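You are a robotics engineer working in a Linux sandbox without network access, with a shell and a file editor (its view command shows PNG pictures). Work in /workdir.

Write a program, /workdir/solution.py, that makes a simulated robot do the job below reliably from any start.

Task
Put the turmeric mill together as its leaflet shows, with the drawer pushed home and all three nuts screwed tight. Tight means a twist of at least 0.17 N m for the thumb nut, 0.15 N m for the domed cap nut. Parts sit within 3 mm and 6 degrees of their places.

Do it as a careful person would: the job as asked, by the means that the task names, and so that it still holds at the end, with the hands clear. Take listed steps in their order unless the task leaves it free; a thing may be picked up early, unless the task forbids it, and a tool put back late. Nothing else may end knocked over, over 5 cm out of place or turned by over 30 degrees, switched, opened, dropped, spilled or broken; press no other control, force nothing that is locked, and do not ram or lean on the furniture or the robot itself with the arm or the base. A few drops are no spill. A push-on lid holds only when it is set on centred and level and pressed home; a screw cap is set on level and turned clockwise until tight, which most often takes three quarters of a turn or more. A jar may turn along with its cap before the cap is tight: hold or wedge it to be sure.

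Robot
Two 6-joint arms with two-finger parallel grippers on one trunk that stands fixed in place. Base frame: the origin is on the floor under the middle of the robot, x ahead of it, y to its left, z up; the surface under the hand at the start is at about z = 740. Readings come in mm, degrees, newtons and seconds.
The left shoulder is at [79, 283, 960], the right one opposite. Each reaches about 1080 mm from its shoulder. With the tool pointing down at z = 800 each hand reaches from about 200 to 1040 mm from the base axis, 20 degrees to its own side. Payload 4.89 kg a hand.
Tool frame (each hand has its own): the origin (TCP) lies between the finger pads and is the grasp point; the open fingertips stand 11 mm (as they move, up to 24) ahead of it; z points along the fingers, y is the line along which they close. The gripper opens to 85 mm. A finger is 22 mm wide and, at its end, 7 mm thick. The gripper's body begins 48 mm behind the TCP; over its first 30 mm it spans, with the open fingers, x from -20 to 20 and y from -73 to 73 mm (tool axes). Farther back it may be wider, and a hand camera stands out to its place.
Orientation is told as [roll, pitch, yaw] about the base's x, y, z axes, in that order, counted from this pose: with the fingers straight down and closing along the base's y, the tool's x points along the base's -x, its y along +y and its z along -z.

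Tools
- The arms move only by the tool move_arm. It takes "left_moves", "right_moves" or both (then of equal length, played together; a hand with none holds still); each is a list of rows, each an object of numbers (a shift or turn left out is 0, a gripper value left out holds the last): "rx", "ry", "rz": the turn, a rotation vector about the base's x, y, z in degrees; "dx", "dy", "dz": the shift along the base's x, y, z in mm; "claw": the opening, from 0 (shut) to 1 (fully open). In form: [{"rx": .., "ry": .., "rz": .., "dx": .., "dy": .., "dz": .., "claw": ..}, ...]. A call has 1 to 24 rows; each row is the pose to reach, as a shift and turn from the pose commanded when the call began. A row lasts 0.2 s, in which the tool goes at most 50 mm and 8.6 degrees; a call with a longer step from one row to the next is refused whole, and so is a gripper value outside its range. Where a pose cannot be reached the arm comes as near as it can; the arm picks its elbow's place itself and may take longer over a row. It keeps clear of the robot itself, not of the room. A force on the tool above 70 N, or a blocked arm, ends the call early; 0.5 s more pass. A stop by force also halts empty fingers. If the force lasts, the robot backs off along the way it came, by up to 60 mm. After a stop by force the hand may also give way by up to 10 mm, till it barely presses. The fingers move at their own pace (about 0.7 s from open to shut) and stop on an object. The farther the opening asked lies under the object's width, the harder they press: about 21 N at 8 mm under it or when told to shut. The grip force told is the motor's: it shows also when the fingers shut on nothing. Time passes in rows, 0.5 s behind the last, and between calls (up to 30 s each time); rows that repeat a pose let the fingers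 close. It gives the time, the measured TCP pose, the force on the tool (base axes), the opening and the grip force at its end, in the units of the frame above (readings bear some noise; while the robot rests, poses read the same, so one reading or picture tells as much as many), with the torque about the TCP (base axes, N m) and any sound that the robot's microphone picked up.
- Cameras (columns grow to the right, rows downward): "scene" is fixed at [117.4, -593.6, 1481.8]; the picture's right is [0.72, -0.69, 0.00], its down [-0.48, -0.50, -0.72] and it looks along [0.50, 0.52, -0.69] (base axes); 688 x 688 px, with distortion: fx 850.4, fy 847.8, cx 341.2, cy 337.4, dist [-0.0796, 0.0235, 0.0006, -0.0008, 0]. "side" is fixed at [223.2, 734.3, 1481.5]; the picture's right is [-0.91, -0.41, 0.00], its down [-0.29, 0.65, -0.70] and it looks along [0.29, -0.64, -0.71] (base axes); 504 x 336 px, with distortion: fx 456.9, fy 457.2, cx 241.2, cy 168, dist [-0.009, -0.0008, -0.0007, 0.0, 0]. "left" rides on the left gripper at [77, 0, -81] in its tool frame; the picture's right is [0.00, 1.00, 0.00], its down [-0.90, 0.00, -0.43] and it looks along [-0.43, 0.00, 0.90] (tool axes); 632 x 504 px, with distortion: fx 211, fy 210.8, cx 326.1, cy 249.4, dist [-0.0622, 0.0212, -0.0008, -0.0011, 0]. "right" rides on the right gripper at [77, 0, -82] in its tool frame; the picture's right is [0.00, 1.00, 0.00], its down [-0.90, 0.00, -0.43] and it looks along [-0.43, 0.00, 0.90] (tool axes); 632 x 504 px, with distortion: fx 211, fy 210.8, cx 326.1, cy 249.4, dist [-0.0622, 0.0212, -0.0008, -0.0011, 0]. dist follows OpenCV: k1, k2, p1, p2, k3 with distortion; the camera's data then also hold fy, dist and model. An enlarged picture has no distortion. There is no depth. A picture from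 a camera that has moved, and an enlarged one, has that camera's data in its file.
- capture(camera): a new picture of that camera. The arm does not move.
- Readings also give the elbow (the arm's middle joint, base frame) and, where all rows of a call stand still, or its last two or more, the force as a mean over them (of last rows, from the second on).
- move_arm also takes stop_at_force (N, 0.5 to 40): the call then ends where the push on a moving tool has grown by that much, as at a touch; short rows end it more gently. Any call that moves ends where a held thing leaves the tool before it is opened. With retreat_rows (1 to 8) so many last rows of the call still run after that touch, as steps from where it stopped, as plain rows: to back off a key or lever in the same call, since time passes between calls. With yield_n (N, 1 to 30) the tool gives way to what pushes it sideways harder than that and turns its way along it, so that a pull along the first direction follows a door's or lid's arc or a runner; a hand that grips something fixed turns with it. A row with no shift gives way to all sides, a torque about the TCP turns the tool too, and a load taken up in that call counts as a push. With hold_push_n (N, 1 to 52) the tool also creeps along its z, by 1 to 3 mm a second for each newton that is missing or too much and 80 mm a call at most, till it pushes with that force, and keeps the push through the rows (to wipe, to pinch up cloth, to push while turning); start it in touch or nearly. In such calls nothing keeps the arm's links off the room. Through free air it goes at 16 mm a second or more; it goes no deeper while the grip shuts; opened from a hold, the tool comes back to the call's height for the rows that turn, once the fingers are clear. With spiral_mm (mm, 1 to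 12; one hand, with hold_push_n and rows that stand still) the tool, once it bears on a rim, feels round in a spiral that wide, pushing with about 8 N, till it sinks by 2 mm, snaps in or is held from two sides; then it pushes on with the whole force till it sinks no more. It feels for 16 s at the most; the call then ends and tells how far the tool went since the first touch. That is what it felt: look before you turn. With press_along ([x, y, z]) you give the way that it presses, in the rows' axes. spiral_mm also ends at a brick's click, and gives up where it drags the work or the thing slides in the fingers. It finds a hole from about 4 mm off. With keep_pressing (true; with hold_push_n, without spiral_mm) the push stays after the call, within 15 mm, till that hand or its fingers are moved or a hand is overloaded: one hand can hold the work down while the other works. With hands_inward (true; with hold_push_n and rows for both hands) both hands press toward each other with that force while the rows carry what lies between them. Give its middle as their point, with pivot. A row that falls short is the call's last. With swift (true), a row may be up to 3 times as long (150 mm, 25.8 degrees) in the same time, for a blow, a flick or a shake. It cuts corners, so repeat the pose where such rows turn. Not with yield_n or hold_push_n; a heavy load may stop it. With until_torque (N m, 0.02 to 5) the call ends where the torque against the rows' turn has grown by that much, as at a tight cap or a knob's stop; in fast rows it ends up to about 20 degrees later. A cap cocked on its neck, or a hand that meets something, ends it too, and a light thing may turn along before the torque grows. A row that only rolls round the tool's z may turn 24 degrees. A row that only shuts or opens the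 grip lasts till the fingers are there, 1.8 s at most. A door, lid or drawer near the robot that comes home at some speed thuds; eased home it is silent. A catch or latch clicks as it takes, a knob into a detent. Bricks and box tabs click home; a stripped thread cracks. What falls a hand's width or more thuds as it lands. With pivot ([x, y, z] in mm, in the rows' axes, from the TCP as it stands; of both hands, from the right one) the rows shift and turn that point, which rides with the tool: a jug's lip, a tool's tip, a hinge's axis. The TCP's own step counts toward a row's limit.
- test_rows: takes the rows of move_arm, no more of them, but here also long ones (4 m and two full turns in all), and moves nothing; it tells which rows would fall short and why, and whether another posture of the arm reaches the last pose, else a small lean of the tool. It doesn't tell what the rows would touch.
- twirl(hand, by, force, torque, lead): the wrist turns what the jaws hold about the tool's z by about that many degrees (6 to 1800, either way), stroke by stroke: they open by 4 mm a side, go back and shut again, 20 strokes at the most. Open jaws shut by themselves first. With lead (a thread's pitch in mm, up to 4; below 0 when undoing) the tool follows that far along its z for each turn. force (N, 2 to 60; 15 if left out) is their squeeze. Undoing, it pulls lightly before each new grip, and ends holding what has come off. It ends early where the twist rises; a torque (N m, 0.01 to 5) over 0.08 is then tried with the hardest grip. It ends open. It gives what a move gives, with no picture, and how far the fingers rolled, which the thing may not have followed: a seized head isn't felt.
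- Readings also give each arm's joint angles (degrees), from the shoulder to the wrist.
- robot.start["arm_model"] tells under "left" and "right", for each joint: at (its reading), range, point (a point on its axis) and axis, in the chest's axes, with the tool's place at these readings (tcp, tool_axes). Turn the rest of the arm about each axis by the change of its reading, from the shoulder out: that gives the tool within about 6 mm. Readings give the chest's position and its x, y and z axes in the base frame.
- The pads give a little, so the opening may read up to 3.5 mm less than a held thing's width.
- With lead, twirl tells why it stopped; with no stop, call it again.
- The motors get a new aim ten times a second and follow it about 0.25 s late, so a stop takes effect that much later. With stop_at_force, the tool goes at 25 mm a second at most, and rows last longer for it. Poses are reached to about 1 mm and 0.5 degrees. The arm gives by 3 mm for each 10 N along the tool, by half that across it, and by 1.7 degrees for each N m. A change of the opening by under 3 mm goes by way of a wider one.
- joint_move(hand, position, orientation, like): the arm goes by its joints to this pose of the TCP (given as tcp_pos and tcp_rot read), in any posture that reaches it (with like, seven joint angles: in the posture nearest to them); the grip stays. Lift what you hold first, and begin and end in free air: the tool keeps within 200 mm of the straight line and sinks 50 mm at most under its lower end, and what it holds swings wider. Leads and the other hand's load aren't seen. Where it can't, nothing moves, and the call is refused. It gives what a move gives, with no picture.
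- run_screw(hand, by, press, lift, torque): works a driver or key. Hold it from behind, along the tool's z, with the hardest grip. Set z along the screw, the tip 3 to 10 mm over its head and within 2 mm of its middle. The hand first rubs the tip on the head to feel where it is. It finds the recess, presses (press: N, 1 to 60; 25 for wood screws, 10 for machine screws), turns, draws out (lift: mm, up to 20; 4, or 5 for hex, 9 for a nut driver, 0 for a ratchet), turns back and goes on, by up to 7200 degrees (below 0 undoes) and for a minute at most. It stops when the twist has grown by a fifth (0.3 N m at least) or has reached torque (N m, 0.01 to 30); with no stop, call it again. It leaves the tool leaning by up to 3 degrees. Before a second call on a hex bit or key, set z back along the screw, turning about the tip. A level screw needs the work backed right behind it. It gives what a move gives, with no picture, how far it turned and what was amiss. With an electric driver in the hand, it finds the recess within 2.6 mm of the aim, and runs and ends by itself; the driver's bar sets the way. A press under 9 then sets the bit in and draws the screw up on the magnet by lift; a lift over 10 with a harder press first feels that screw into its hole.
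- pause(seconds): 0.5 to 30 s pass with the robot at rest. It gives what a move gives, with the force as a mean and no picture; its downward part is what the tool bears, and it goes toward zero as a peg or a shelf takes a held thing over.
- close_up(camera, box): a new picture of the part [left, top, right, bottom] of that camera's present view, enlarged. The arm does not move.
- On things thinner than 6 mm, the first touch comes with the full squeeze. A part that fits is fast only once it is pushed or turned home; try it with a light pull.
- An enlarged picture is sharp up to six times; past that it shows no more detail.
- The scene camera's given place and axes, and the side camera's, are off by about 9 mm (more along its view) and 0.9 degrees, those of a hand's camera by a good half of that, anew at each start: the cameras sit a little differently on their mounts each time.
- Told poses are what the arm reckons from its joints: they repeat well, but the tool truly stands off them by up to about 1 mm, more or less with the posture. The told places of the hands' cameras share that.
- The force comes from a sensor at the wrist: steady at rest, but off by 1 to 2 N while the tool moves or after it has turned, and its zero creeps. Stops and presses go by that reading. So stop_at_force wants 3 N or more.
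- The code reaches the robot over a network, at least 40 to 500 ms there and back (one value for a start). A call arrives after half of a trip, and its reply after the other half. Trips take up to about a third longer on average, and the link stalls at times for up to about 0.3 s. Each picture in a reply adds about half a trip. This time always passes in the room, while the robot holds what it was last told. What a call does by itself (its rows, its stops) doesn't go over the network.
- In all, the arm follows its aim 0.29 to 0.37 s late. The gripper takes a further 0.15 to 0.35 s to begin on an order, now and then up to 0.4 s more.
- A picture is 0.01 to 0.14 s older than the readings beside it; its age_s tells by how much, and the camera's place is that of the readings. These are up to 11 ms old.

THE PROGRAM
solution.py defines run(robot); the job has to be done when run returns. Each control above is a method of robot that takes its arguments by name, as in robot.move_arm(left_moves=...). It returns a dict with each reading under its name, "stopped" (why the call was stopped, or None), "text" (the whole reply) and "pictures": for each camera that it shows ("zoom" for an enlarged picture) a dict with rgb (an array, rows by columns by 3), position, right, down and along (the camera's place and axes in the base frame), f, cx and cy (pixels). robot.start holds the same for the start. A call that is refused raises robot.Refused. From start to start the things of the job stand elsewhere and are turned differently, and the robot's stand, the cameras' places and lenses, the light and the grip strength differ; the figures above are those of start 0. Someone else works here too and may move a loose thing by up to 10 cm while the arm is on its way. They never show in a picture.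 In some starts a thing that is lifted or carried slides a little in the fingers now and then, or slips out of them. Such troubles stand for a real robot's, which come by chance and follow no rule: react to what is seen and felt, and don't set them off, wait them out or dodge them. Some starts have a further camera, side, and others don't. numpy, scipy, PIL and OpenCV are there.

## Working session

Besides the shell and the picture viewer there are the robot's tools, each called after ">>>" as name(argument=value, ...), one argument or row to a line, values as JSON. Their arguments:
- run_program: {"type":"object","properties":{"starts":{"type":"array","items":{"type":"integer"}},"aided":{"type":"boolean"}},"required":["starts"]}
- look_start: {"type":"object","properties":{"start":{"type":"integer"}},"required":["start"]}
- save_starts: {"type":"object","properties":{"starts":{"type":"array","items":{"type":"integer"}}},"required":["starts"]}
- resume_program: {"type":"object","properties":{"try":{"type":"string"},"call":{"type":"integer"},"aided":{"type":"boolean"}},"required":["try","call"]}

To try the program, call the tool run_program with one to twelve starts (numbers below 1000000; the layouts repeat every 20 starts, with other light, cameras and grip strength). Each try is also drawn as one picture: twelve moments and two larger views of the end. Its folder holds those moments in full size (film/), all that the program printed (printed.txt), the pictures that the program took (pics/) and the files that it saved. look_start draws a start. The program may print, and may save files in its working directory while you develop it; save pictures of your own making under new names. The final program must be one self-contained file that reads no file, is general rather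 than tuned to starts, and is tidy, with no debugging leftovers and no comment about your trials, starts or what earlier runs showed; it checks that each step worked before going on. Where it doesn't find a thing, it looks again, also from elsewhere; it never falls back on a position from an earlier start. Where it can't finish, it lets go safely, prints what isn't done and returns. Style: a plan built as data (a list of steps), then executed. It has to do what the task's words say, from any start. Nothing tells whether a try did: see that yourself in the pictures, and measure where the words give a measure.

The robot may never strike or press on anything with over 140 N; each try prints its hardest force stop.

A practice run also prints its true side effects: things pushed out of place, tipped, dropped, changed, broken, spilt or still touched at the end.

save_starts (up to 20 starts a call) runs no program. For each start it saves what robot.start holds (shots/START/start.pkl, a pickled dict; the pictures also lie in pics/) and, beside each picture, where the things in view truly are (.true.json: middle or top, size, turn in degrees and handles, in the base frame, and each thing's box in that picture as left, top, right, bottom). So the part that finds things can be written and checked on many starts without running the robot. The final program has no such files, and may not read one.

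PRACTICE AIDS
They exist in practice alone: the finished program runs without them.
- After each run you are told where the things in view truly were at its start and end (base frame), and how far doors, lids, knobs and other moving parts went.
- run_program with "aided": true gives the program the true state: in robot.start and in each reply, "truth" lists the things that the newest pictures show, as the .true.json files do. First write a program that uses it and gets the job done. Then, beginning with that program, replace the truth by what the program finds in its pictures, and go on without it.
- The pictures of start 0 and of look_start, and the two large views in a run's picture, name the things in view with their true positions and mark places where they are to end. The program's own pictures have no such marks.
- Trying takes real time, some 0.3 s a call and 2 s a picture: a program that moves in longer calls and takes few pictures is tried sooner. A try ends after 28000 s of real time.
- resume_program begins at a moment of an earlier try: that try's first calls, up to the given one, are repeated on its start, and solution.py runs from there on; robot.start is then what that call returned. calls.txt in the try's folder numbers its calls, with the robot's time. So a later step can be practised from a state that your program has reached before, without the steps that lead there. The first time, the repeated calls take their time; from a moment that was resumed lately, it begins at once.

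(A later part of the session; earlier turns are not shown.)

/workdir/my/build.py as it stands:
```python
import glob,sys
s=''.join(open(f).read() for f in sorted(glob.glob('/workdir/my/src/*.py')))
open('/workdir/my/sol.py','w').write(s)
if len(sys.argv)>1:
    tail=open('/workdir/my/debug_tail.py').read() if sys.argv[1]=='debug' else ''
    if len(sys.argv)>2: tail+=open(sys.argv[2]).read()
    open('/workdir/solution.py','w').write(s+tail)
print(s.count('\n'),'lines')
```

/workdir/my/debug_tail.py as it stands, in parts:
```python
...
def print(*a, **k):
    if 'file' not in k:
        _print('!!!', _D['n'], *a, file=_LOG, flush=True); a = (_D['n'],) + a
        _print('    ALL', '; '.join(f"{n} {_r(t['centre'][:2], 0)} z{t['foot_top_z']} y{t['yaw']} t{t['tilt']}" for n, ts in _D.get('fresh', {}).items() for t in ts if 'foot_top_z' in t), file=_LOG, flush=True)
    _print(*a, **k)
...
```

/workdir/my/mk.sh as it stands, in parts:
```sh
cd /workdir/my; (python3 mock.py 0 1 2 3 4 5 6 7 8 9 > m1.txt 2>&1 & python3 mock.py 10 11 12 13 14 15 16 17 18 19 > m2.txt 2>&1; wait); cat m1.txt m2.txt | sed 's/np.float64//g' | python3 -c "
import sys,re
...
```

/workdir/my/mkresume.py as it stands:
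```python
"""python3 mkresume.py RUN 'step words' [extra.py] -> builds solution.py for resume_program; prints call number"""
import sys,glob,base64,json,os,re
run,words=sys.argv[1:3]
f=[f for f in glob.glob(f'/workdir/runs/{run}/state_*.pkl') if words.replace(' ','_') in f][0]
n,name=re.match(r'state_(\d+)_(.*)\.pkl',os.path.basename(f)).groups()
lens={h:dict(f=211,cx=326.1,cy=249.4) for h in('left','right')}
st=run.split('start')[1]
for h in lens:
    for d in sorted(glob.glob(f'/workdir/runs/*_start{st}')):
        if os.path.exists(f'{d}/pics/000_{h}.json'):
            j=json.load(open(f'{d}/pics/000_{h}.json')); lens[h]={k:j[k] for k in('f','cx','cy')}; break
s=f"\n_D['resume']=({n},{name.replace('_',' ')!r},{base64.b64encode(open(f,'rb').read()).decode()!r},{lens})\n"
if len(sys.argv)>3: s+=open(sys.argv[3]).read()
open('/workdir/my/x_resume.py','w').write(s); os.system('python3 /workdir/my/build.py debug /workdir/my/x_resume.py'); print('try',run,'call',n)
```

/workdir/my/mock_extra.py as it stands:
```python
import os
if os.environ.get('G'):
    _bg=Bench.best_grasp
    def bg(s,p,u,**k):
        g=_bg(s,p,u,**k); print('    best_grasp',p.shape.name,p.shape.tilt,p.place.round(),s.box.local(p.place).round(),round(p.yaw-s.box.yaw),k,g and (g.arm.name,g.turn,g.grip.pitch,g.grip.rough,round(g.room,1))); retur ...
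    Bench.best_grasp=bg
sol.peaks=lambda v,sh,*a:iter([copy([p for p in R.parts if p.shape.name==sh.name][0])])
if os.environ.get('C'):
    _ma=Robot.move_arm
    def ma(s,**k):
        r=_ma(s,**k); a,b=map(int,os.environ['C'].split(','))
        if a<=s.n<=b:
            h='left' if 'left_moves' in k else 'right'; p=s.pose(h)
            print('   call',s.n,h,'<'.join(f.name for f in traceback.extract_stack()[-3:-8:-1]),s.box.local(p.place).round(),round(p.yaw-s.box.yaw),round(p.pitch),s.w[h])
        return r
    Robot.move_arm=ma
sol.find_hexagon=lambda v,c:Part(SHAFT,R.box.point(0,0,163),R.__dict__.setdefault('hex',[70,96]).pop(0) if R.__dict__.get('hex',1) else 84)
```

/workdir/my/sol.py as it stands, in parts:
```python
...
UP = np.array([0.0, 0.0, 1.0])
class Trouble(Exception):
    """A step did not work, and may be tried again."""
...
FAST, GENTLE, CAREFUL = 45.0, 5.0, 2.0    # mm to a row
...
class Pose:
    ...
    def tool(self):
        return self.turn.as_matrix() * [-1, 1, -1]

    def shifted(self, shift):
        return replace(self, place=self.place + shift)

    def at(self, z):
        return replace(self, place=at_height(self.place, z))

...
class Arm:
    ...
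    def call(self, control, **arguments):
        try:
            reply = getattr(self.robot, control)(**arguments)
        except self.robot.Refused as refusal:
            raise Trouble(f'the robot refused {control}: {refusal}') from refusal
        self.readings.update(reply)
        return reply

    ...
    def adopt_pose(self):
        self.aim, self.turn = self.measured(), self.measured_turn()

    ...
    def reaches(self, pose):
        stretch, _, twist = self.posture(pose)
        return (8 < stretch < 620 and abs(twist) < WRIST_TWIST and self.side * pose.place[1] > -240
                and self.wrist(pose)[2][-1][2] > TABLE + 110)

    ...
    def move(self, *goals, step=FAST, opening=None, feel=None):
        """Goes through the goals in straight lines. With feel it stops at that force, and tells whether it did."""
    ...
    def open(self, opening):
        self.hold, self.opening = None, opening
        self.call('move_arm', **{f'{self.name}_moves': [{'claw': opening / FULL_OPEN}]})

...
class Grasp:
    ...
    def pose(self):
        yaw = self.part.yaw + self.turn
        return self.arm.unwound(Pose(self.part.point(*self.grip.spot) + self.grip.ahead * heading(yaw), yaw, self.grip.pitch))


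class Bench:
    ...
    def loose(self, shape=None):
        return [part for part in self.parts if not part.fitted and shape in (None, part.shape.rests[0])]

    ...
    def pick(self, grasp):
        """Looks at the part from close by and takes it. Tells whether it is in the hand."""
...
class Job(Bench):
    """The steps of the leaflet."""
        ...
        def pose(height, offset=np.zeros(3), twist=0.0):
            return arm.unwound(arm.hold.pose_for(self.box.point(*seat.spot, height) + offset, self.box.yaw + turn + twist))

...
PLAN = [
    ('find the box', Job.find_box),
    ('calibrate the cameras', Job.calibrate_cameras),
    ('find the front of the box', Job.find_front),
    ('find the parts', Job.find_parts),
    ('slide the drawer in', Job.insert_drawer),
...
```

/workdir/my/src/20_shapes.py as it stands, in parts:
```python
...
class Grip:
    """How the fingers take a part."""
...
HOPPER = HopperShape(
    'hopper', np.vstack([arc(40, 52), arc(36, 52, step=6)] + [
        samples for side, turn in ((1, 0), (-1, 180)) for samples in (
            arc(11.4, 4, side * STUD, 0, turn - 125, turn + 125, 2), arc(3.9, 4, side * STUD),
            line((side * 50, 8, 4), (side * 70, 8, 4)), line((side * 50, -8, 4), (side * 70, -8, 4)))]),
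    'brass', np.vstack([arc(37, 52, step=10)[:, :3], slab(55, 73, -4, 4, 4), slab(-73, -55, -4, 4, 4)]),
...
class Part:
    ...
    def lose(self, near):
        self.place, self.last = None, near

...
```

```bash
cd /workdir/my; (DROP=hopper python3 mock.py 0 1 2 3 4 5 6 7 8 9 > m1.txt 2>&1 & DROP=hopper python3 mock.py 10 11 12 13 14 15 16 17 18 19 > m2.txt 2>&1; wait); cat m1.txt m2.txt | sed 's/np.float64//g' | cut -c1-170 | grep -v 'slipped out' | head -70; python3 mkresume.py 024_start69 'set the hopper'
```

```text
== 0    drop hopper 81 [ 579. -190.  740.] -83
The mill is put together.
   clock 758 calls 401 picks 13 cpu 14 {'screw the firs|hand-hopper': (3.5, 186), 'screw the seco|hand-hopper': (3.5, 261), 'put the crank |hand-collar': (3.7, 324)}
== 1    drop hopper 81 [ 617. -276.  740.] 162
The mill is put together.
   clock 782 calls 410 picks 14 cpu 16 {'set the ring b|hand-box': (3.8, 62), 'screw the firs|hand-hopper': (3.5, 193), 'screw the seco|hand-hopper': (3.5, 270), 'put the
== 2    drop hopper 81 [ 725. -308.  740.] -73
The mill is put together.
   clock 776 calls 402 picks 13 cpu 12 {'set the hopper|held-crank': (3.7, 103), 'screw the firs|hand-hopper': (3.5, 186), 'screw the seco|hand-hopper': (3.5, 261)}
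== 3    drop hopper 81 [ 727. -337.  740.] -95
The mill is put together.
   clock 784 calls 410 picks 14 cpu 11 {'screw the firs|hand-hopper': (3.5, 186), 'screw the seco|hand-hopper': (3.5, 261), 'put the crank |hand-collar': (3.9, 329)}
== 4    drop hopper 81 [ 657. -197.  740.] 4
The mill is put together.
   clock 819 calls 423 picks 15 cpu 16 {'set the ring b|hand-box': (3.8, 72), 'screw the firs|hand-hopper': (3.5, 207), 'screw the seco|hand-hopper': (3.5, 282)}
== 5    drop hopper 81 [671. -27. 740.] 111
The mill is put together.
   clock 795 calls 409 picks 14 cpu 11 {'set the ring b|hand-box': (3.8, 62), 'screw the firs|hand-hopper': (3.5, 195), 'screw the seco|hand-hopper': (3.5, 270), 'put the
== 6    drop hopper 81 [ 528. -268.  740.] -56
The mill is put together.
   clock 770 calls 404 picks 13 cpu 12 {'set the ring b|hand-box': (3.8, 62), 'screw the firs|hand-hopper': (3.5, 185), 'screw the seco|hand-hopper': (3.5, 262)}
== 7    drop hopper 81 [ 530. -157.  740.] 143
The mill is put together.
   clock 761 calls 400 picks 13 cpu 19 {'set the ring b|hand-box': (3.8, 52), 'screw the firs|hand-hopper': (3.5, 175), 'screw the seco|hand-hopper': (3.5, 250), 'put the
== 8    drop hopper 81 [ 571. -180.  740.] 175
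The mill is put together.
   clock 741 calls 390 picks 12 cpu 11 {'set the ring b|hand-box': (3.8, 52), 'screw the firs|hand-hopper': (3.5, 174), 'screw the seco|hand-hopper': (3.5, 249), 'put the
== 9    drop hopper 81 [ 594. -221.  740.] -77
The mill is put together.
   clock 764 calls 394 picks 12 cpu 13 {'screw the firs|hand-hopper': (3.5, 178), 'screw the seco|hand-hopper': (3.5, 252), 'put the crank |hand-collar': (3.5, 316)}
== 10    drop hopper 81 [ 553. -260.  740.] -105
The mill is put together.
   clock 762 calls 401 picks 13 cpu 13 {'set the ring b|hand-box': (3.8, 65), 'screw the firs|hand-hopper': (3.5, 188), 'screw the seco|hand-hopper': (3.5, 263), 'put the
== 11    drop hopper 81 [ 575. -130.  740.] 0
The mill is put together.
   clock 755 calls 394 picks 12 cpu 10 {'set the hopper|held-box': (3.6, 93), 'screw the firs|hand-hopper': (3.5, 178), 'screw the seco|hand-hopper': (3.5, 253), 'put the
== 12    drop hopper 81 [ 663. -187.  740.] 161
The mill is put together.
   clock 791 calls 419 picks 14 cpu 14 {'set the ring b|hand-box': (3.8, 53), 'screw the firs|hand-hopper': (3.5, 190), 'screw the seco|hand-hopper': (3.5, 265), 'put the
== 13    drop hopper 81 [ 787. -207.  740.] 128
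The mill is put together.
   clock 803 calls 415 picks 14 cpu 12 {'set the ring b|hand-box': (3.8, 69), 'screw the firs|hand-hopper': (3.5, 202), 'screw the seco|hand-hopper': (3.5, 277), 'put the
== 14    drop hopper 81 [ 553. -239.  740.] -50
The mill is put together.
   clock 744 calls 390 picks 12 cpu 11 {'screw the firs|hand-hopper': (3.5, 175), 'screw the seco|hand-hopper': (3.5, 250), 'put the crank |hand-collar': (3.8, 313)}
== 15    drop hopper 81 [ 572. -275.  740.] 114
The mill is put together.
   clock 758 calls 397 picks 12 cpu 12 {'set the ring b|hand-box': (3.8, 59), 'screw the firs|hand-hopper': (3.5, 183), 'screw the seco|hand-hopper': (3.5, 257), 'put the
== 16    drop hopper 81 [583. -64. 740.] -25
The mill is put together.
   clock 798 calls 416 picks 14 cpu 11 {'screw the firs|hand-hopper': (3.5, 198), 'screw the seco|hand-hopper': (3.5, 273), 'put the crank |hand-collar': (3.8, 339)}
== 17    drop hopper 81 [ 599. -258.  740.] -122
The mill is put together.
   clock 758 calls 395 picks 12 cpu 11 {'set the ring b|hand-box': (3.8, 54), 'screw the firs|hand-hopper': (3.5, 178), 'screw the seco|hand-hopper': (3.5, 253), 'put the
== 18    drop hopper 81 [ 734. -288.  740.] 78
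The mill is put together.
   clock 798 calls 412 picks 14 cpu 14 {'screw the firs|hand-hopper': (3.5, 197), 'screw the seco|hand-hopper': (3.5, 272), 'put the crank |hand-collar': (3.5, 335)}
== 19    drop hopper 81 [ 602. -232.  740.] 153
The mill is put together.
   clock 757 calls 393 picks 12 cpu 12 {'set the ring b|hand-box': (3.8, 53), 'screw the firs|hand-hopper': (3.5, 176), 'screw the seco|hand-hopper': (3.5, 251), 'put the
2002 lines
try 024_start69 call 70
```

```bash
cd /workdir/my; echo "_D['stop']='screw the first thumb nut tight'" > x_stop.py; python3 mkresume.py 024_start69 'set the hopper' x_stop.py
```

```text
2002 lines
try 024_start69 call 70
```

>>> resume_program(
  try="024_start69",
  call=70,
  aided=true,
)

```text
start 69: the program ran to its end; ended at 344 s after 94 calls; force stops 0; side effects: none; picture: runs/025_start69/film.png
truly, at the start (base frame, mm): mill box middle [467.0, -67.0, 787.0], turned -88.0 degrees; mill drawer middle [540.0, 65.0, 761.0], turned 88.0 degrees; ring burr middle [429.0, 231.0, 755.0], turned 155.0 degrees; burr shaft middle [647.0, -3.0, 803.0], turned -69.0 degrees; mill hopper middle [648.0, -264.0, 766.0], turned -105.0 degrees; hopper lid middle [574.0, 230.0, 753.0], turned 108.0 degrees; grind collar middle [411.0, 144.0, 746.0], turned 84.0 degrees; mill crank middle [711.0, -104.0, 758.0], turned -98.0 degrees; thumb nut middle [636.0, 96.0, 748.0], turned 66.0 degrees; thumb nut middle [490.0, -175.0, 748.0], turned -61.0 degrees; domed cap nut middle [533.0, -243.0, 750.0], turned -62.0 degrees; mill leaflet middle [873.0, -126.0, 873.0], turned -88.0 degrees; day turntable middle [590.0, -475.0, 767.0], turned -90.0 degrees; bearing ring middle [725.0, -565.0, 746.0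], turned -90.0 degrees; compress cloth middle [772.0, 575.0, 749.0], its own corners [[662.0, 719.0, 741.0], [856.0, 717.0, 744.0], [868.0, 447.0, 741.0], [669.0, 439.0, 741.0]], 45% lying open
truly, at the end (base frame, mm): mill box middle [467.0, -67.0, 787.0], turned -88.0 degrees; mill drawer middle [435.0, -67.0, 773.0], turned -88.0 degrees; ring burr middle [467.0, -67.0, 815.0], turned 157.0 degrees; burr shaft middle [468.0, -67.0, 863.0], turned -68.0 degrees; mill hopper middle [466.0, -66.0, 844.0], turned -89.0 degrees; hopper lid middle [574.0, 230.0, 753.0], turned 108.0 degrees; grind collar middle [411.0, 144.0, 746.0], turned 84.0 degrees; mill crank middle [711.0, -104.0, 758.0], turned -98.0 degrees; thumb nut middle [636.0, 96.0, 748.0], turned 66.0 degrees; thumb nut middle [490.0, -175.0, 748.0], turned -61.0 degrees; domed cap nut middle [533.0, -243.0, 750.0], turned -62.0 degrees; mill leaflet middle [873.0, -126.0, 873.0], turned -88.0 degrees; compress cloth middle [772.0, 575.0, 749.0], its own corners [[662.0, 719.0, 741.0], [856.0, 717.0, 744.0], [868.0, 447.0, 741.0], [669.0, 439.0, 741.0]], 45% lying open
80 Could not set the hopper on its studs: the hopper has slipped out of the fingers.
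95 Could not set the hopper on its studs: the hopper has slid in the fingers.
144 Could not set the hopper on its studs: the hopper did not go in.
164 ended early
```

```bash
cd /workdir/my; grep -v '^ *held\|ALL' ../runs/025_start69/log.txt | sed 's/, /,/g' | cut -c1-170 | sed -n 10,75p
```

```text
77 166.3 r move<pick<fetch<fit 2  [648.3,-264.5,864.0] [0.0,30.1,-10.0] F [-0.7,-2.9,-0.6] T [0.34,-0.06,-0.19] w 85.3 0.1  
78 170.3 r move<pick<fetch<fit 16 {'stop_at_force': 5} [648.7,-263.5,788.9] [0.0,30.1,-10.0] F [0.2,-0.3,-0.4] T [0.04,0.04,-0.01] w 85.3 0.1  
79 172.4 r shut<pick<fetch<fit 1  [648.4,-264.0,788.7] [0.0,30.1,-9.9] F [0.1,0.0,0.1] T [0.01,0.03,0.03] w 79.7 32.2  
80 174.7 r move<travel<insert<fit 15  [633.2,-247.7,988.2] [0.4,30.1,-8.3] F [1.3,-1.7,-1.9] T [0.13,0.21,-0.07] w 0.0 25.9 STOP ['stopped in row 9 (right hand): the held
!!! 80 Could not set the hopper on its studs: the hopper has slipped out of the fingers.
81 176.8 r open<recover 1  [635.1,-250.4,989.9] [0.4,30.0,-8.8] F [-0.3,-0.3,-0.5] T [0.05,0.0,-0.03] w 84.8 0.0  
82 178.0 r move<recover 2  [635.1,-250.3,989.9] [-0.2,30.0,-9.0] F [-0.4,-0.4,-0.3] T [0.05,-0.02,-0.04] w 84.8 0.0  
83 180.0 r move<travel<more_views<search 6  [698.7,-257.2,1041.6] [-0.2,0.1,-0.3] F [1.0,2.0,-0.5] T [-0.27,0.17,-0.02] w 84.8 0.1  
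84 close_up {'camera': 'right','box': [168,30,484,282]} view<_v<more_views<search
    find_part hopper -> hopper [631.0,-276.0,740.0] yaw 113.0 score 0.95 ERR [-0.0,0.0,-0.0] yaw -0.0 tilt 0
85 182.9 r move<travel<inspect<search 6  [708.4,-277.5,860.9] [0.3,0.0,-0.3] F [1.0,3.1,0.5] T [-0.43,0.19,-0.01] w 84.8 0.0  
86 close_up {'camera': 'right','box': [41,0,610,453]} view<_v<look_at<inspect
    find_resting view 86 hopper -> tilt 0.0 hopper [631.3,-276.6,740.0] yaw 112.9 score 0.93 ERR [0.3,-0.6,-0.0] yaw -0.1 tilt 0
87 197.1 r move<travel<look_at_box<fit 13  [467.7,-67.1,955.7] [0.3,-0.1,-0.3] F [1.0,2.4,0.7] T [-0.33,0.18,-0.01] w 84.8 0.1  
88 close_up {'camera': 'right','box': [195,91,466,308]} view<_v<look_at<look_at_box
    measure box [466.8,-66.4,740.0] yaw -88.3 score 0.95 ERR [-0.2,0.6,-0.0] yaw -0.3 tilt 0 moved [0.1,-0.0,0.0] 0.0
89 200.3 r move<travel<pick<fetch 10  [631.6,-277.3,864.1] [0.1,30.0,-17.3] F [-0.2,0.3,-0.1] T [-0.02,-0.02,0.01] w 84.8 0.0  
90 close_up {'camera': 'right','box': [220,202,438,375]} view<_v<look_at<pick
    measure hopper [630.8,-276.0,740.0] yaw 112.9 score 0.96 ERR [-0.2,-0.0,-0.0] yaw -0.1 tilt 0 moved [-0.5,0.6,0.0] -0.0
91 201.8 r move<pick<fetch<fit 2  [630.9,-276.3,863.9] [0.1,29.9,-17.2] F [-0.1,-0.3,-0.2] T [0.05,0.01,-0.02] w 84.8 0.0  
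92 205.8 r move<pick<fetch<fit 16 {'stop_at_force': 5} [631.2,-276.4,788.5] [0.1,29.9,-17.3] F [0.1,-0.2,0.7] T [0.01,-0.03,0.0] w 84.8 0.0  
93 207.9 r shut<pick<fetch<fit 1  [631.1,-276.3,788.8] [0.1,29.9,-17.0] F [-0.6,-0.1,1.6] T [-0.11,-0.05,-0.09] w 79.7 32.2  
94 211.8 r move<travel<insert<fit 15  [468.3,-66.6,984.8] [-0.1,30.2,6.8] F [0.3,0.3,-2.6] T [-0.08,0.09,0.04] w 78.8 30.2  
95 close_up {'camera': 'right','box': [191,195,466,414]} view<_v<look_at<sight
    measure hopper [470.0,-66.1,936.3] yaw 134.9 score 0.68 ERR [1.0,0.9,3.3] yaw 1.9 tilt 1 moved [2.3,0.5,0.0] -1.8
!!! 95 Could not set the hopper on its studs: the hopper has slid in the fingers.
96 216.4 r move<travel<set_down<recover 14  [630.2,-87.4,813.1] [-0.2,29.7,-38.6] F [-0.1,0.0,-1.6] T [0.0,-0.07,-0.01] w 78.8 30.6  
97 220.0 r move<set_down<recover 14 {'stop_at_force': 4} [630.3,-86.6,790.1] [-0.2,29.7,-38.6] F [0.5,-0.5,-2.4] T [0.07,0.06,-0.01] w 78.8 30.3 STOP ['stopped in row 14 
98 221.4 r open<let_go<set_down<recover 1  [630.2,-86.7,790.2] [0.3,29.9,-38.3] F [-0.2,0.1,-0.2] T [0.0,-0.01,-0.01] w 85.3 0.0  
99 222.8 r move<set_down<recover 3  [630.5,-86.9,865.2] [0.2,30.2,-37.9] F [0.0,0.5,-0.3] T [-0.05,0.02,0.0] w 85.3 0.1  
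100 225.8 r move<travel<look_at_box<fit 10  [466.7,-66.4,954.8] [0.0,0.1,0.1] F [1.8,2.4,0.1] T [-0.38,0.33,0.0] w 85.3 0.0  
101 close_up {'camera': 'right','box': [194,94,465,309]} view<_v<look_at<look_at_box
    measure box [466.8,-66.7,740.0] yaw -88.3 score 0.95 ERR [-0.2,0.3,-0.0] yaw -0.3 tilt 0 moved [-0.0,-0.3,0.0] -0.0
102 229.1 r move<travel<pick<fetch 10  [630.1,-86.1,863.2] [0.0,30.1,-38.1] F [-0.1,-0.1,-0.1] T [0.02,0.0,-0.01] w 85.3 0.1  
103 close_up {'camera': 'right','box': [219,202,437,376]} view<_v<look_at<pick
    measure hopper [631.0,-86.9,740.0] yaw 88.4 score 0.96 ERR [-0.0,0.1,-0.0] yaw 0.4 tilt 0 moved [1.1,-0.7,0.0] -3.2
104 230.7 r move<pick<fetch<fit 2  [630.7,-87.3,863.3] [0.0,30.0,-41.4] F [0.7,0.3,0.0] T [-0.03,0.11,0.04] w 85.3 0.0  
105 234.5 r move<pick<fetch<fit 15 {'stop_at_force': 5} [631.1,-86.9,788.7] [0.0,30.0,-41.4] F [-0.4,0.7,0.2] T [-0.1,-0.07,0.03] w 85.3 0.2  
106 236.6 r shut<pick<fetch<fit 1  [631.0,-87.1,789.0] [0.1,30.0,-41.6] F [-0.8,0.2,1.0] T [-0.08,-0.05,0.02] w 79.7 31.7  
107 240.6 r move<travel<insert<fit 16  [467.5,-66.3,984.9] [0.2,29.8,6.6] F [-0.2,0.6,-2.8] T [-0.14,0.03,0.09] w 79.7 31.7  
108 close_up {'camera': 'right','box': [191,195,467,415]} view<_v<look_at<sight
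    measure hopper [468.1,-66.3,936.2] yaw 136.7 score 0.76 ERR [0.1,-0.3,1.2] yaw 0.7 tilt 0 moved [0.6,0.0,0.0] 0.1
109 242.2 r move<travel<insert<fit 2  [466.3,-66.7,984.7] [0.2,29.8,6.6] F [0.3,0.1,-2.8] T [-0.09,0.1,0.05] w 79.7 31.8  
110 245.2 r move<insert<fit<traced 11 {'stop_at_force': 4.0} [466.2,-66.9,964.8] [-0.3,30.0,6.4] F [-0.2,-0.7,-1.9] T [0.09,-0.04,-0.06] w 79.7 32.1  
111 249.3 r move<insert<fit<traced 16 {'stop_at_force': 4.0} [466.3,-66.4,886.7] [-0.4,30.0,6.4] F [-0.4,0.4,-2.1] T [-0.05,-0.08,0.03] w 78.8 29.7  
112 250.9 r move<insert<fit<traced 12 {'stop_at_force': 4.0} [466.1,-66.1,883.8] [-0.3,30.0,6.4] F [-0.4,0.6,-2.4] T [-0.06,-0.04,0.05] w 78.8 29.4 STOP ['stopped in row 
113 252.1 r move<insert<fit<traced 2  [466.3,-66.3,887.0] [-0.3,30.0,7.2] F [0.6,0.8,-3.1] T [-0.11,0.13,0.04] w 78.8 29.1  
114 254.0 r move<insert<fit<traced 23 {'stop_at_force': 4.0} [466.1,-66.4,883.7] [-0.3,30.0,7.2] F [-0.6,-0.4,-2.0] T [0.06,-0.1,-0.01] w 78.8 29.5 STOP ['stopped in row 
115 255.2 r move<insert<fit<traced 2  [466.3,-66.7,886.9] [-0.3,30.0,5.7] F [-0.3,-0.7,-1.8] T [0.11,-0.09,-0.05] w 78.8 29.5  
116 257.1 r move<insert<fit<traced 23 {'stop_at_force': 4.0} [466.7,-66.9,883.7] [-0.3,30.0,5.7] F [-0.1,0.0,-2.4] T [-0.01,0.0,0.02] w 78.8 29.6 STOP ['stopped in row 7 
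117 258.4 r move<insert<fit<traced 2  [467.5,-66.3,886.4] [-0.3,30.1,6.2] F [0.4,0.3,-2.5] T [-0.05,0.07,0.02] w 78.8 29.8  
118 260.3 r move<insert<fit<traced 23 {'stop_at_force': 4.0} [467.3,-66.6,883.8] [-0.3,30.0,6.2] F [-0.7,0.2,-2.1] T [-0.02,-0.1,0.03] w 78.8 29.4 STOP ['stopped in row 6
119 261.5 r move<insert<fit<traced 2  [466.9,-65.4,886.7] [-0.3,30.1,7.4] F [-0.4,-0.3,-2.3] T [0.04,-0.05,-0.01] w 78.8 29.6  
120 263.4 r move<insert<fit<traced 23 {'stop_at_force': 4.0} [466.8,-65.2,883.5] [-0.3,30.0,7.4] F [-0.7,0.7,-2.1] T [-0.06,-0.1,0.06] w 78.8 29.2 STOP ['stopped in row 7
121 264.6 r move<insert<fit<traced 2  [465.9,-65.8,886.5] [-0.3,30.0,5.8] F [-0.2,0.3,-2.2] T [-0.03,-0.05,0.02] w 78.8 29.5  
122 266.5 r move<insert<fit<traced 23 {'stop_at_force': 4.0} [466.0,-65.7,883.9] [-0.3,30.1,5.8] F [0.1,0.0,-1.7] T [-0.01,-0.02,0.01] w 78.8 29.3 STOP ['stopped in row 6
123 267.8 r move<insert<fit<traced 2  [465.3,-66.7,886.4] [-0.3,30.1,6.3] F [0.3,-0.3,-2.2] T [0.03,0.05,-0.03] w 78.8 29.4  
124 269.6 r move<insert<fit<traced 23 {'stop_at_force': 4.0} [465.1,-67.0,883.6] [-0.3,30.1,6.3] F [0.0,-0.2,-1.9] T [0.01,-0.04,0.0] w 78.8 29.5 STOP ['stopped in row 6 
125 270.9 r move<insert<fit<traced 2  [466.1,-68.1,886.7] [-0.2,30.1,7.2] F [-0.3,0.1,-2.6] T [-0.03,-0.01,0.02] w 78.8 30.0  
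126 272.7 r move<insert<fit<traced 23 {'stop_at_force': 4.0} [466.1,-68.1,883.9] [-0.2,30.1,7.2] F [-0.2,-0.5,-2.3] T [0.08,-0.02,-0.03] w 78.8 29.4 STOP ['stopped in row
127 274.0 r move<insert<fit<traced 2  [467.0,-67.6,886.5] [-0.2,30.1,5.7] F [0.2,-0.7,-2.4] T [0.09,0.02,-0.05] w 78.8 29.8  
128 275.9 r move<insert<fit<traced 23 {'stop_at_force': 4.0} [467.0,-67.7,884.1] [-0.2,30.1,5.7] F [0.4,0.4,-1.8] T [-0.04,0.02,0.03] w 78.8 30.3 STOP ['stopped in row 6 
129 277.1 r move<insert<fit<traced 2  [469.1,-66.4,887.0] [-0.2,30.1,6.5] F [0.2,0.8,-2.7] T [-0.09,0.06,0.05] w 78.8 29.1  
130 279.0 r move<insert<fit<traced 23 {'stop_at_force': 4.0} [468.6,-66.6,883.8] [-0.2,30.1,6.6] F [-0.2,-0.4,-1.6] T [0.05,-0.07,-0.01] w 78.8 29.0 STOP ['stopped in row
131 280.2 r move<insert<fit<traced 2  [468.5,-65.7,886.4] [-0.2,30.1,7.1] F [-0.1,-0.6,-2.0] T [0.09,-0.04,-0.04] w 78.8 29.9  
132 282.2 r move<insert<fit<traced 23 {'stop_at_force': 4.0} [468.2,-65.6,883.4] [-0.2,30.1,7.1] F [0.3,0.4,-2.0] T [0.01,0.01,0.02] w 78.8 30.0 STOP ['stopped in row 7 (
```

```bash
cd /workdir/my; cat > x_lost.py <<'EOF'
_D['stop']='screw the first thumb nut tight'
_D['resume']=(82,)+_D['resume'][1:]
_fit=Job.fit
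def _first(job,*a):
    if not _D.get('once'):
        _D['once']=1
        job.loose(HOPPER)[0].lose(np.array([640,-256,740.]))
        job.arms[1].call('pause',seconds=0.5); job.arms[1].adopt_pose(); job.arms[1].parked=False; job.arms[1].opening=85
    return _fit(job,*a)
PLAN[8]=(PLAN[8][0],_first)+PLAN[8][2:]
EOF
python3 mkresume.py 024_start69 'set the hopper' x_lost.py
```

```text
2002 lines
try 024_start69 call 70
```

>>> resume_program(
  try="024_start69",
  call=82,
  aided=true,
)

```text
start 69: the program ran to its end; ended at 568 s after 224 calls; force stops 0; side effects: none; picture: runs/026_start69/film.png
truly, at the start (base frame, mm): mill box middle [467.0, -67.0, 787.0], turned -88.0 degrees; mill drawer middle [540.0, 65.0, 761.0], turned 88.0 degrees; ring burr middle [429.0, 231.0, 755.0], turned 155.0 degrees; burr shaft middle [647.0, -3.0, 803.0], turned -69.0 degrees; mill hopper middle [648.0, -264.0, 766.0], turned -105.0 degrees; hopper lid middle [574.0, 230.0, 753.0], turned 108.0 degrees; grind collar middle [411.0, 144.0, 746.0], turned 84.0 degrees; mill crank middle [711.0, -104.0, 758.0], turned -98.0 degrees; thumb nut middle [636.0, 96.0, 748.0], turned 66.0 degrees; thumb nut middle [490.0, -175.0, 748.0], turned -61.0 degrees; domed cap nut middle [533.0, -243.0, 750.0], turned -62.0 degrees; mill leaflet middle [873.0, -126.0, 873.0], turned -88.0 degrees; day turntable middle [590.0, -475.0, 767.0], turned -90.0 degrees; bearing ring middle [725.0, -565.0, 746.0], turned -90.0 degrees; compress cloth middle [772.0, 575.0, 749.0], its own corners [[662.0, 719.0, 741.0], [856.0, 717.0, 744.0], [868.0, 447.0, 741.0], [669.0, 439.0, 741.0]], 45% lying open
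truly, at the end (base frame, mm): mill box middle [467.0, -67.0, 787.0], turned -88.0 degrees; mill drawer middle [435.0, -67.0, 773.0], turned -88.0 degrees; ring burr middle [467.0, -67.0, 815.0], turned 157.0 degrees; burr shaft middle [468.0, -67.0, 863.0], turned -68.0 degrees; mill hopper middle [467.0, -66.0, 844.0], turned -88.0 degrees; hopper lid middle [574.0, 230.0, 753.0], turned 108.0 degrees; grind collar middle [411.0, 144.0, 746.0], turned 84.0 degrees; mill crank middle [711.0, -104.0, 758.0], turned -98.0 degrees; thumb nut middle [636.0, 96.0, 748.0], turned 66.0 degrees; thumb nut middle [490.0, -175.0, 748.0], turned -61.0 degrees; domed cap nut middle [533.0, -243.0, 750.0], turned -62.0 degrees; day turntable middle [590.0, -475.0, 767.0], turned -90.0 degrees; carousel foot middle [590.0, -690.0, 815.0], turned -90.0 degrees; bearing ring middle [725.0, -565.0, 746.0], turned -90.0 degrees; column sleeve middle [722.0, -642.0, 764.0], turned -90.0 degrees; compress cloth middle [772.0, 575.0, 749.0], its own corners [[662.0, 719.0, 741.0], [856.0, 717.0, 744.0], [868.0, 447.0, 741.0], [669.0, 439.0, 741.0]], 45% lying open
84 Could not set the hopper on its studs: the left arm fell short.
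159 Could not set the hopper on its studs: the hopper is nowhere to be seen.
231 Could not set the hopper on its studs: the hopper is nowhere to be seen.
303 Could not set the hopper on its studs: the hopper is nowhere to be seen.
306 Not done: set the hopper on its studs; screw the first thumb nut tight; screw the second thumb nut tight; put the lid on; put the collar on; put the crank on; screw the cap nut tight; point the crank as the leaflet shows.
```

```bash
cd /workdir/my; sed 's/, /,/g' ../runs/026_start69/log.txt | cut -c1-330 | sed -n 1,14p; sed -n 76,86p ../runs/024_start69/calls.txt | cut -c1-160; echo; sed -n 76,88p ../runs/026_start69/calls.txt | cut -c1-160
```

```text
### set the hopper on its studs @call 82 clock 0 cpu 1
83 180.1 l _first<traced 0 {'seconds': 0.5} [450.0,469.3,1039.9] [-0.3,-0.2,0.3] F [-7.5,3.5,-0.9] T [-0.68,-1.28,-0.09] w 40.0 0.1  
83 180.1 r _first<traced 0 {'seconds': 0.5} [466.9,-66.3,984.9] [0.1,30.1,6.5] F [0.3,-0.2,-0.2] T [-0.01,0.06,0.0] w 85.3 0.0  
84 185.8 l move<travel<park<travel 24  [434.3,957.9,1136.7] [0.0,0.1,153.4] F [-14.1,6.7,-1.0] T [-1.27,-2.45,-0.18] w 40.0 0.1  
!!! 84 Could not set the hopper on its studs: the left arm fell short.
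    ALL mill box [467.0,-67.0] z[740.0,834.0] y-88.0 t0; mill drawer [435.0,-67.0] z[752.0,795.0] y-88.0 t0; ring burr [467.0,-67.0] z[800.0,830.0] y157.0 t0; burr shaft [468.0,-67.0] z[800.0,926.0] y-68.0 t0; mill hopper [467.0,-66.0] z[818.0,870.0] y-88.0 t0; hopper lid [574.0,230.0] z[740.0,766.0] y108.0 t0; grind collar [411
85 187.2 l open<recover 1  [434.4,958.3,1136.3] [0.0,0.1,153.4] F [-14.5,7.0,-1.2] T [-1.33,-2.5,-0.19] w 50.0 0.0  
86 188.4 l move<recover 2  [434.4,958.2,1136.3] [0.0,0.1,153.4] F [-14.4,7.0,-1.1] T [-1.33,-2.49,-0.18] w 50.0 0.1  
87 189.4 r open<recover 1  [466.9,-66.4,984.9] [0.1,30.1,6.5] F [0.2,0.2,-0.6] T [-0.05,0.09,0.01] w 85.3 0.0  
88 190.6 r move<recover 2  [466.9,-66.3,984.9] [0.1,30.1,6.5] F [0.4,0.1,-0.4] T [-0.03,0.1,0.0] w 85.3 0.0  
89 196.1 l move<travel<park<travel 23  [450.4,469.9,1040.2] [0.0,-0.4,0.0] F [-7.5,3.5,-0.6] T [-0.67,-1.27,-0.08] w 50.0 0.0  
90 198.5 r move<travel<more_views<search 8  [696.9,-256.0,1040.4] [-0.3,-0.1,0.1] F [1.0,2.6,-0.6] T [-0.37,0.18,-0.03] w 85.3 0.1  
91 close_up {'camera': 'right','box': [168,30,484,282]} view<_v<more_views<search
    find_part hopper -> None
76 164.8 s close_up
77 166.2 s move_arm
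78 170.2 s move_arm
79 172.4 s move_arm
80 174.6 s move_arm
81 176.7 s move_arm
82 177.9 s move_arm
83 179.9 s move_arm
84 180.1 s close_up
85 182.7 s move_arm
86 182.8 s close_up

76 164.8 s close_up
77 166.2 s move_arm
78 170.2 s move_arm
79 172.4 s move_arm
80 176.2 s move_arm
81 177.6 s move_arm
82 178.8 s move_arm
83 180.1 s pause
84 185.8 s move_arm
85 187.2 s move_arm
86 188.4 s move_arm
87 189.4 s move_arm
88 190.6 s move_arm
```

View /workdir/runs/026_start69/film.png

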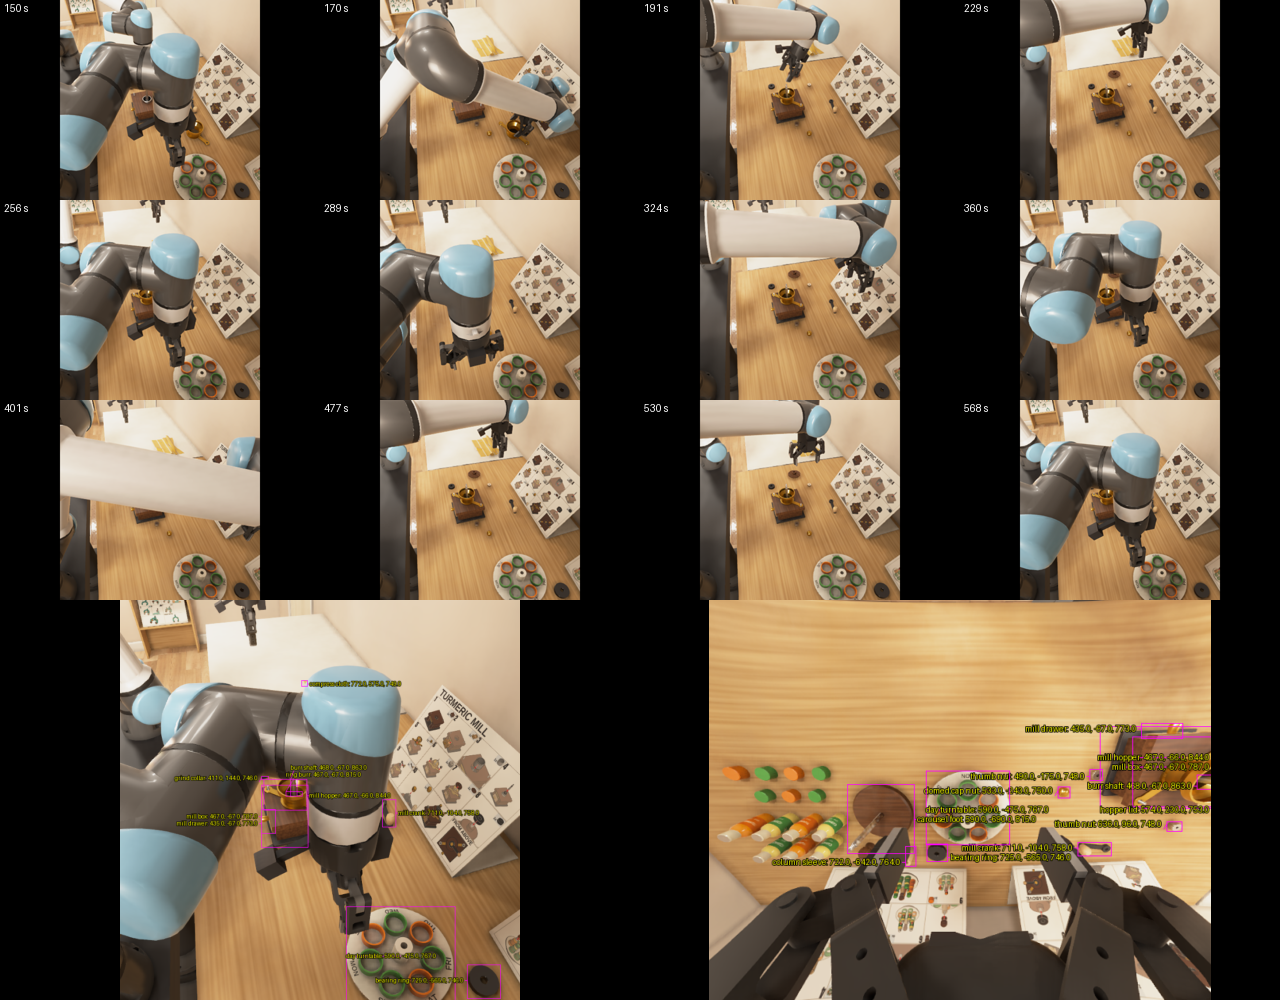

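```bash
cd /workdir/my; cat > x_lay.py <<'EOF'
def _lay(job):
    part=job.loose(HOPPER)[0]
    arm=job.arms[1]
    grip=Grip((0,0,48.6),79.3,85,(90,270),-30)
    gs=[Grasp(0,0,arm,part,grip,t) for t in grip.turns]
    g=min((g for g in gs if arm.reaches(g.pose())),key=lambda g:abs(g.pose().yaw))
    if not job.pick(g): raise Trouble('no pick')
    arm.hold=None
    p=arm.aim.at(arm.table+150); arm.move(p)
    p=replace(p,pitch=51); arm.move(p)
    arm.move(p.at(arm.table+70)); arm.move(p.at(arm.table+30),step=CAREFUL,feel=4)
    arm.open(85); arm.move(arm.aim.shifted(-60*arm.aim.tool[:,2])); arm.move(arm.aim.shifted(120*UP))
    part.lose(part.place)
    print('laid')
PLAN[4:]=[('lay the hopper',_lay),PLAN[8]]
EOF
python3 build.py debug x_lay.py
```

```text
2002 lines
```

>>> run_program(
  starts=[0,8,12,16],
  aided=true,
)

```text
start 0: the program ran to its end; ended at 212 s after 72 calls; force stops 0; side effects: none; picture: runs/027_start0/film.png
truly, at the start (base frame, mm): mill box middle [568.0, -17.0, 787.0], turned -97.0 degrees; mill drawer middle [603.0, 161.0, 761.0], turned -9.0 degrees; ring burr middle [437.0, 213.0, 755.0], turned 56.0 degrees; burr shaft middle [729.0, 121.0, 803.0], turned -95.0 degrees; mill hopper middle [541.0, -196.0, 766.0], turned -96.0 degrees; hopper lid middle [547.0, 312.0, 753.0], turned 160.0 degrees; grind collar middle [708.0, 204.0, 746.0], turned -127.0 degrees; mill crank middle [701.0, -150.0, 758.0], turned 114.0 degrees; thumb nut middle [357.0, -22.0, 748.0], turned 46.0 degrees; thumb nut middle [415.0, -140.0, 748.0], turned 44.0 degrees; domed cap nut middle [446.0, 17.0, 750.0], turned -54.0 degrees; compress cloth middle [773.0, 625.0, 749.0], its own corners [[662.0, 769.0, 741.0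], [856.0, 767.0, 744.0], [868.0, 497.0, 741.0], [669.0, 489.0, 741.0]], 45% lying open; day turntable middle [590.0, -425.0, 767.0], turned -90.0 degrees; mill leaflet middle [874.0, -99.0, 873.0], turned -92.0 degrees
truly, at the end (base frame, mm): mill box middle [568.0, -17.0, 787.0], turned -97.0 degrees; mill drawer middle [603.0, 161.0, 761.0], turned -9.0 degrees; ring burr middle [437.0, 213.0, 755.0], turned 56.0 degrees; burr shaft middle [729.0, 121.0, 803.0], turned -95.0 degrees; mill hopper middle [569.0, -18.0, 844.0], turned -96.0 degrees; hopper lid middle [547.0, 312.0, 753.0], turned 160.0 degrees; grind collar middle [708.0, 204.0, 746.0], turned -127.0 degrees; mill crank middle [701.0, -150.0, 758.0], turned 114.0 degrees; thumb nut middle [357.0, -22.0, 748.0], turned 46.0 degrees; thumb nut middle [415.0, -140.0, 748.0], turned 44.0 degrees; domed cap nut middle [446.0, 17.0, 750.0], turned -54.0 degrees; day turntable middle [590.0, -425.0, 767.0], turned -90.0 degrees; carousel foot middle [590.0, -640.0, 815.0], turned -90.0 degrees; bearing ring middle [725.0, -515.0, 746.0], turned -90.0 degrees; column sleeve middle [722.0, -592.0, 764.0], turned -90.0 degrees; ginger shot bottle middle [615.0, -768.0, 782.0], turned -99.0 degrees
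37 laid
72 The mill is put together.

start 8: the program ran to its end; ended at 190 s after 71 calls; force stops 0; side effects: none; picture: runs/027_start8/film.png
truly, at the start (base frame, mm): mill box middle [654.0, 14.0, 787.0], turned -90.0 degrees; mill drawer middle [463.0, 13.0, 761.0], turned -66.0 degrees; ring burr middle [661.0, 195.0, 755.0], turned -168.0 degrees; burr shaft middle [788.0, 93.0, 803.0], turned -95.0 degrees; mill hopper middle [653.0, -159.0, 766.0], turned -90.0 degrees; hopper lid middle [778.0, 376.0, 753.0], turned 42.0 degrees; grind collar middle [584.0, 366.0, 746.0], turned 114.0 degrees; mill crank middle [798.0, -31.0, 758.0], turned 110.0 degrees; thumb nut middle [787.0, -149.0, 748.0], turned 49.0 degrees; thumb nut middle [517.0, -123.0, 748.0], turned 85.0 degrees; domed cap nut middle [523.0, -200.0, 750.0], turned -7.0 degrees; day turntable middle [690.0, -375.0, 767.0], turned -90.0 degrees
truly, at the end (base frame, mm): mill box middle [654.0, 14.0, 787.0], turned -90.0 degrees; mill drawer middle [463.0, 13.0, 761.0], turned -66.0 degrees; ring burr middle [661.0, 195.0, 755.0], turned -168.0 degrees; burr shaft middle [788.0, 93.0, 803.0], turned -95.0 degrees; mill hopper middle [653.0, 14.0, 844.0], turned -90.0 degrees; hopper lid middle [778.0, 376.0, 753.0], turned 42.0 degrees; grind collar middle [584.0, 366.0, 746.0], turned 114.0 degrees; mill crank middle [798.0, -31.0, 758.0], turned 110.0 degrees; thumb nut middle [787.0, -149.0, 748.0], turned 49.0 degrees; thumb nut middle [517.0, -123.0, 748.0], turned 85.0 degrees; domed cap nut middle [523.0, -200.0, 750.0], turned -7.0 degrees; day turntable middle [690.0, -375.0, 767.0], turned -90.0 degrees; carousel foot middle [690.0, -590.0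, 815.0], turned -90.0 degrees; ginger shot bottle middle [715.0, -718.0, 782.0], turned -99.0 degrees
37 laid
71 The mill is put together.

start 12: the program ran to its end; ended at 185 s after 71 calls; force stops 0; side effects: none; picture: runs/027_start12/film.png
truly, at the start (base frame, mm): mill box middle [631.0, -42.0, 787.0], turned -90.0 degrees; mill drawer middle [610.0, 131.0, 761.0], turned -84.0 degrees; ring burr middle [628.0, 227.0, 755.0], turned 112.0 degrees; burr shaft middle [745.0, 4.0, 803.0], turned -113.0 degrees; mill hopper middle [619.0, -230.0, 766.0], turned -94.0 degrees; hopper lid middle [755.0, 305.0, 753.0], turned 66.0 degrees; grind collar middle [724.0, 97.0, 746.0], turned 22.0 degrees; mill crank middle [770.0, -106.0, 758.0], turned -64.0 degrees; thumb nut middle [417.0, -94.0, 748.0], turned 3.0 degrees; thumb nut middle [477.0, 30.0, 748.0], turned 63.0 degrees; domed cap nut middle [410.0, 43.0, 750.0], turned -87.0 degrees
truly, at the end (base frame, mm): mill box middle [631.0, -42.0, 787.0], turned -90.0 degrees; mill drawer middle [610.0, 131.0, 761.0], turned -84.0 degrees; ring burr middle [628.0, 227.0, 755.0], turned 112.0 degrees; burr shaft middle [745.0, 4.0, 803.0], turned -113.0 degrees; mill hopper middle [631.0, -42.0, 844.0], turned -90.0 degrees; hopper lid middle [755.0, 305.0, 753.0], turned 66.0 degrees; grind collar middle [724.0, 97.0, 746.0], turned 22.0 degrees; mill crank middle [770.0, -106.0, 758.0], turned -64.0 degrees; thumb nut middle [417.0, -94.0, 748.0], turned 3.0 degrees; thumb nut middle [477.0, 30.0, 748.0], turned 63.0 degrees; domed cap nut middle [410.0, 43.0, 750.0], turned -87.0 degrees; day turntable middle [640.0, -425.0, 767.0], turned -90.0 degrees; carousel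 foot middle [640.0, -640.0, 815.0], turned -90.0 degrees; bearing ring middle [775.0, -515.0, 746.0], turned -90.0 degrees; column sleeve middle [772.0, -592.0, 764.0], turned -90.0 degrees
36 laid
71 The mill is put together.

start 16: the program ran to its end; ended at 102 s after 61 calls; force stops 0; side effects: none; picture: runs/027_start16/film.png
truly, at the start (base frame, mm): mill box middle [619.0, 119.0, 787.0], turned -101.0 degrees; mill drawer middle [518.0, 280.0, 761.0], turned 87.0 degrees; ring burr middle [716.0, 282.0, 755.0], turned 18.0 degrees; burr shaft middle [748.0, 202.0, 803.0], turned -75.0 degrees; mill hopper middle [606.0, -97.0, 766.0], turned -115.0 degrees; hopper lid middle [720.0, 417.0, 753.0], turned 53.0 degrees; grind collar middle [419.0, 162.0, 746.0], turned -64.0 degrees; mill crank middle [751.0, -84.0, 758.0], turned -85.0 degrees; thumb nut middle [444.0, 52.0, 748.0], turned 97.0 degrees; thumb nut middle [418.0, 6.0, 748.0], turned 8.0 degrees; domed cap nut middle [469.0, -253.0, 750.0], turned -9.0 degrees; day turntable middle [640.0, -325.0, 767.0], turned -90.0 degrees; bearing ring middle [775.0, -415.0, 746.0], turned -90.0 degrees; column sleeve middle [772.0, -492.0, 764.0], turned -90.0 degrees; mill leaflet middle [900.0, 115.0, 873.0], turned -85.0 degrees; carousel foot middle [640.0, -540.0, 815.0], turned -90.0 degrees
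truly, at the end (base frame, mm): mill box middle [619.0, 119.0, 787.0], turned -101.0 degrees; mill drawer middle [518.0, 280.0, 761.0], turned 87.0 degrees; ring burr middle [716.0, 282.0, 755.0], turned 18.0 degrees; burr shaft middle [748.0, 202.0, 803.0], turned -75.0 degrees; mill hopper middle [546.0, -54.0, 766.0], turned -115.0 degrees; hopper lid middle [720.0, 417.0, 753.0], turned 53.0 degrees; grind collar middle [419.0, 162.0, 746.0], turned -64.0 degrees; mill crank middle [751.0, -84.0, 758.0], turned -85.0 degrees; thumb nut middle [444.0, 52.0, 748.0], turned 97.0 degrees; thumb nut middle [418.0, 6.0, 748.0], turned 8.0 degrees; domed cap nut middle [469.0, -253.0, 750.0], turned -9.0 degrees; carousel foot middle [640.0, -540.0, 815.0], turned -90.0 degrees; day turntable middle [640.0, -325.0, 767.0], turned -90.0 degrees; ginger shot bottle middle [665.0, -668.0, 782.0], turned -99.0 degrees; column sleeve middle [772.0, -492.0, 764.0], turned -90.0 degrees; turmeric shot bottle middle [665.0, -736.0, 782.0], turned -88.0 degrees
30 Could not lay the hopper: no pick.
34 Could not lay the hopper: no pick.
36 Could not lay the hopper: unsupported operand type(s) for +: 'float' and 'NoneType'.
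38 Could not lay the hopper: unsupported operand type(s) for +: 'float' and 'NoneType'.
40 Could not lay the hopper: unsupported operand type(s) for +: 'float' and 'NoneType'.
42 Could not lay the hopper: unsupported operand type(s) for +: 'float' and 'NoneType'.
44 Could not lay the hopper: unsupported operand type(s) for +: 'float' and 'NoneType'.
46 Could not lay the hopper: unsupported operand type(s) for +: 'float' and 'NoneType'.
48 Could not lay the hopper: unsupported operand type(s) for +: 'float' and 'NoneType'.
50 Could not lay the hopper: unsupported operand type(s) for +: 'float' and 'NoneType'.
52 Could not lay the hopper: unsupported operand type(s) for +: 'float' and 'NoneType'.
54 Could not lay the hopper: unsupported operand type(s) for +: 'float' and 'NoneType'.
56 Could not lay the hopper: unsupported operand type(s) for +: 'float' and 'NoneType'.
58 Could not lay the hopper: unsupported operand type(s) for +: 'float' and 'NoneType'.
61 Not done: lay the hopper; set the hopper on its studs.
```

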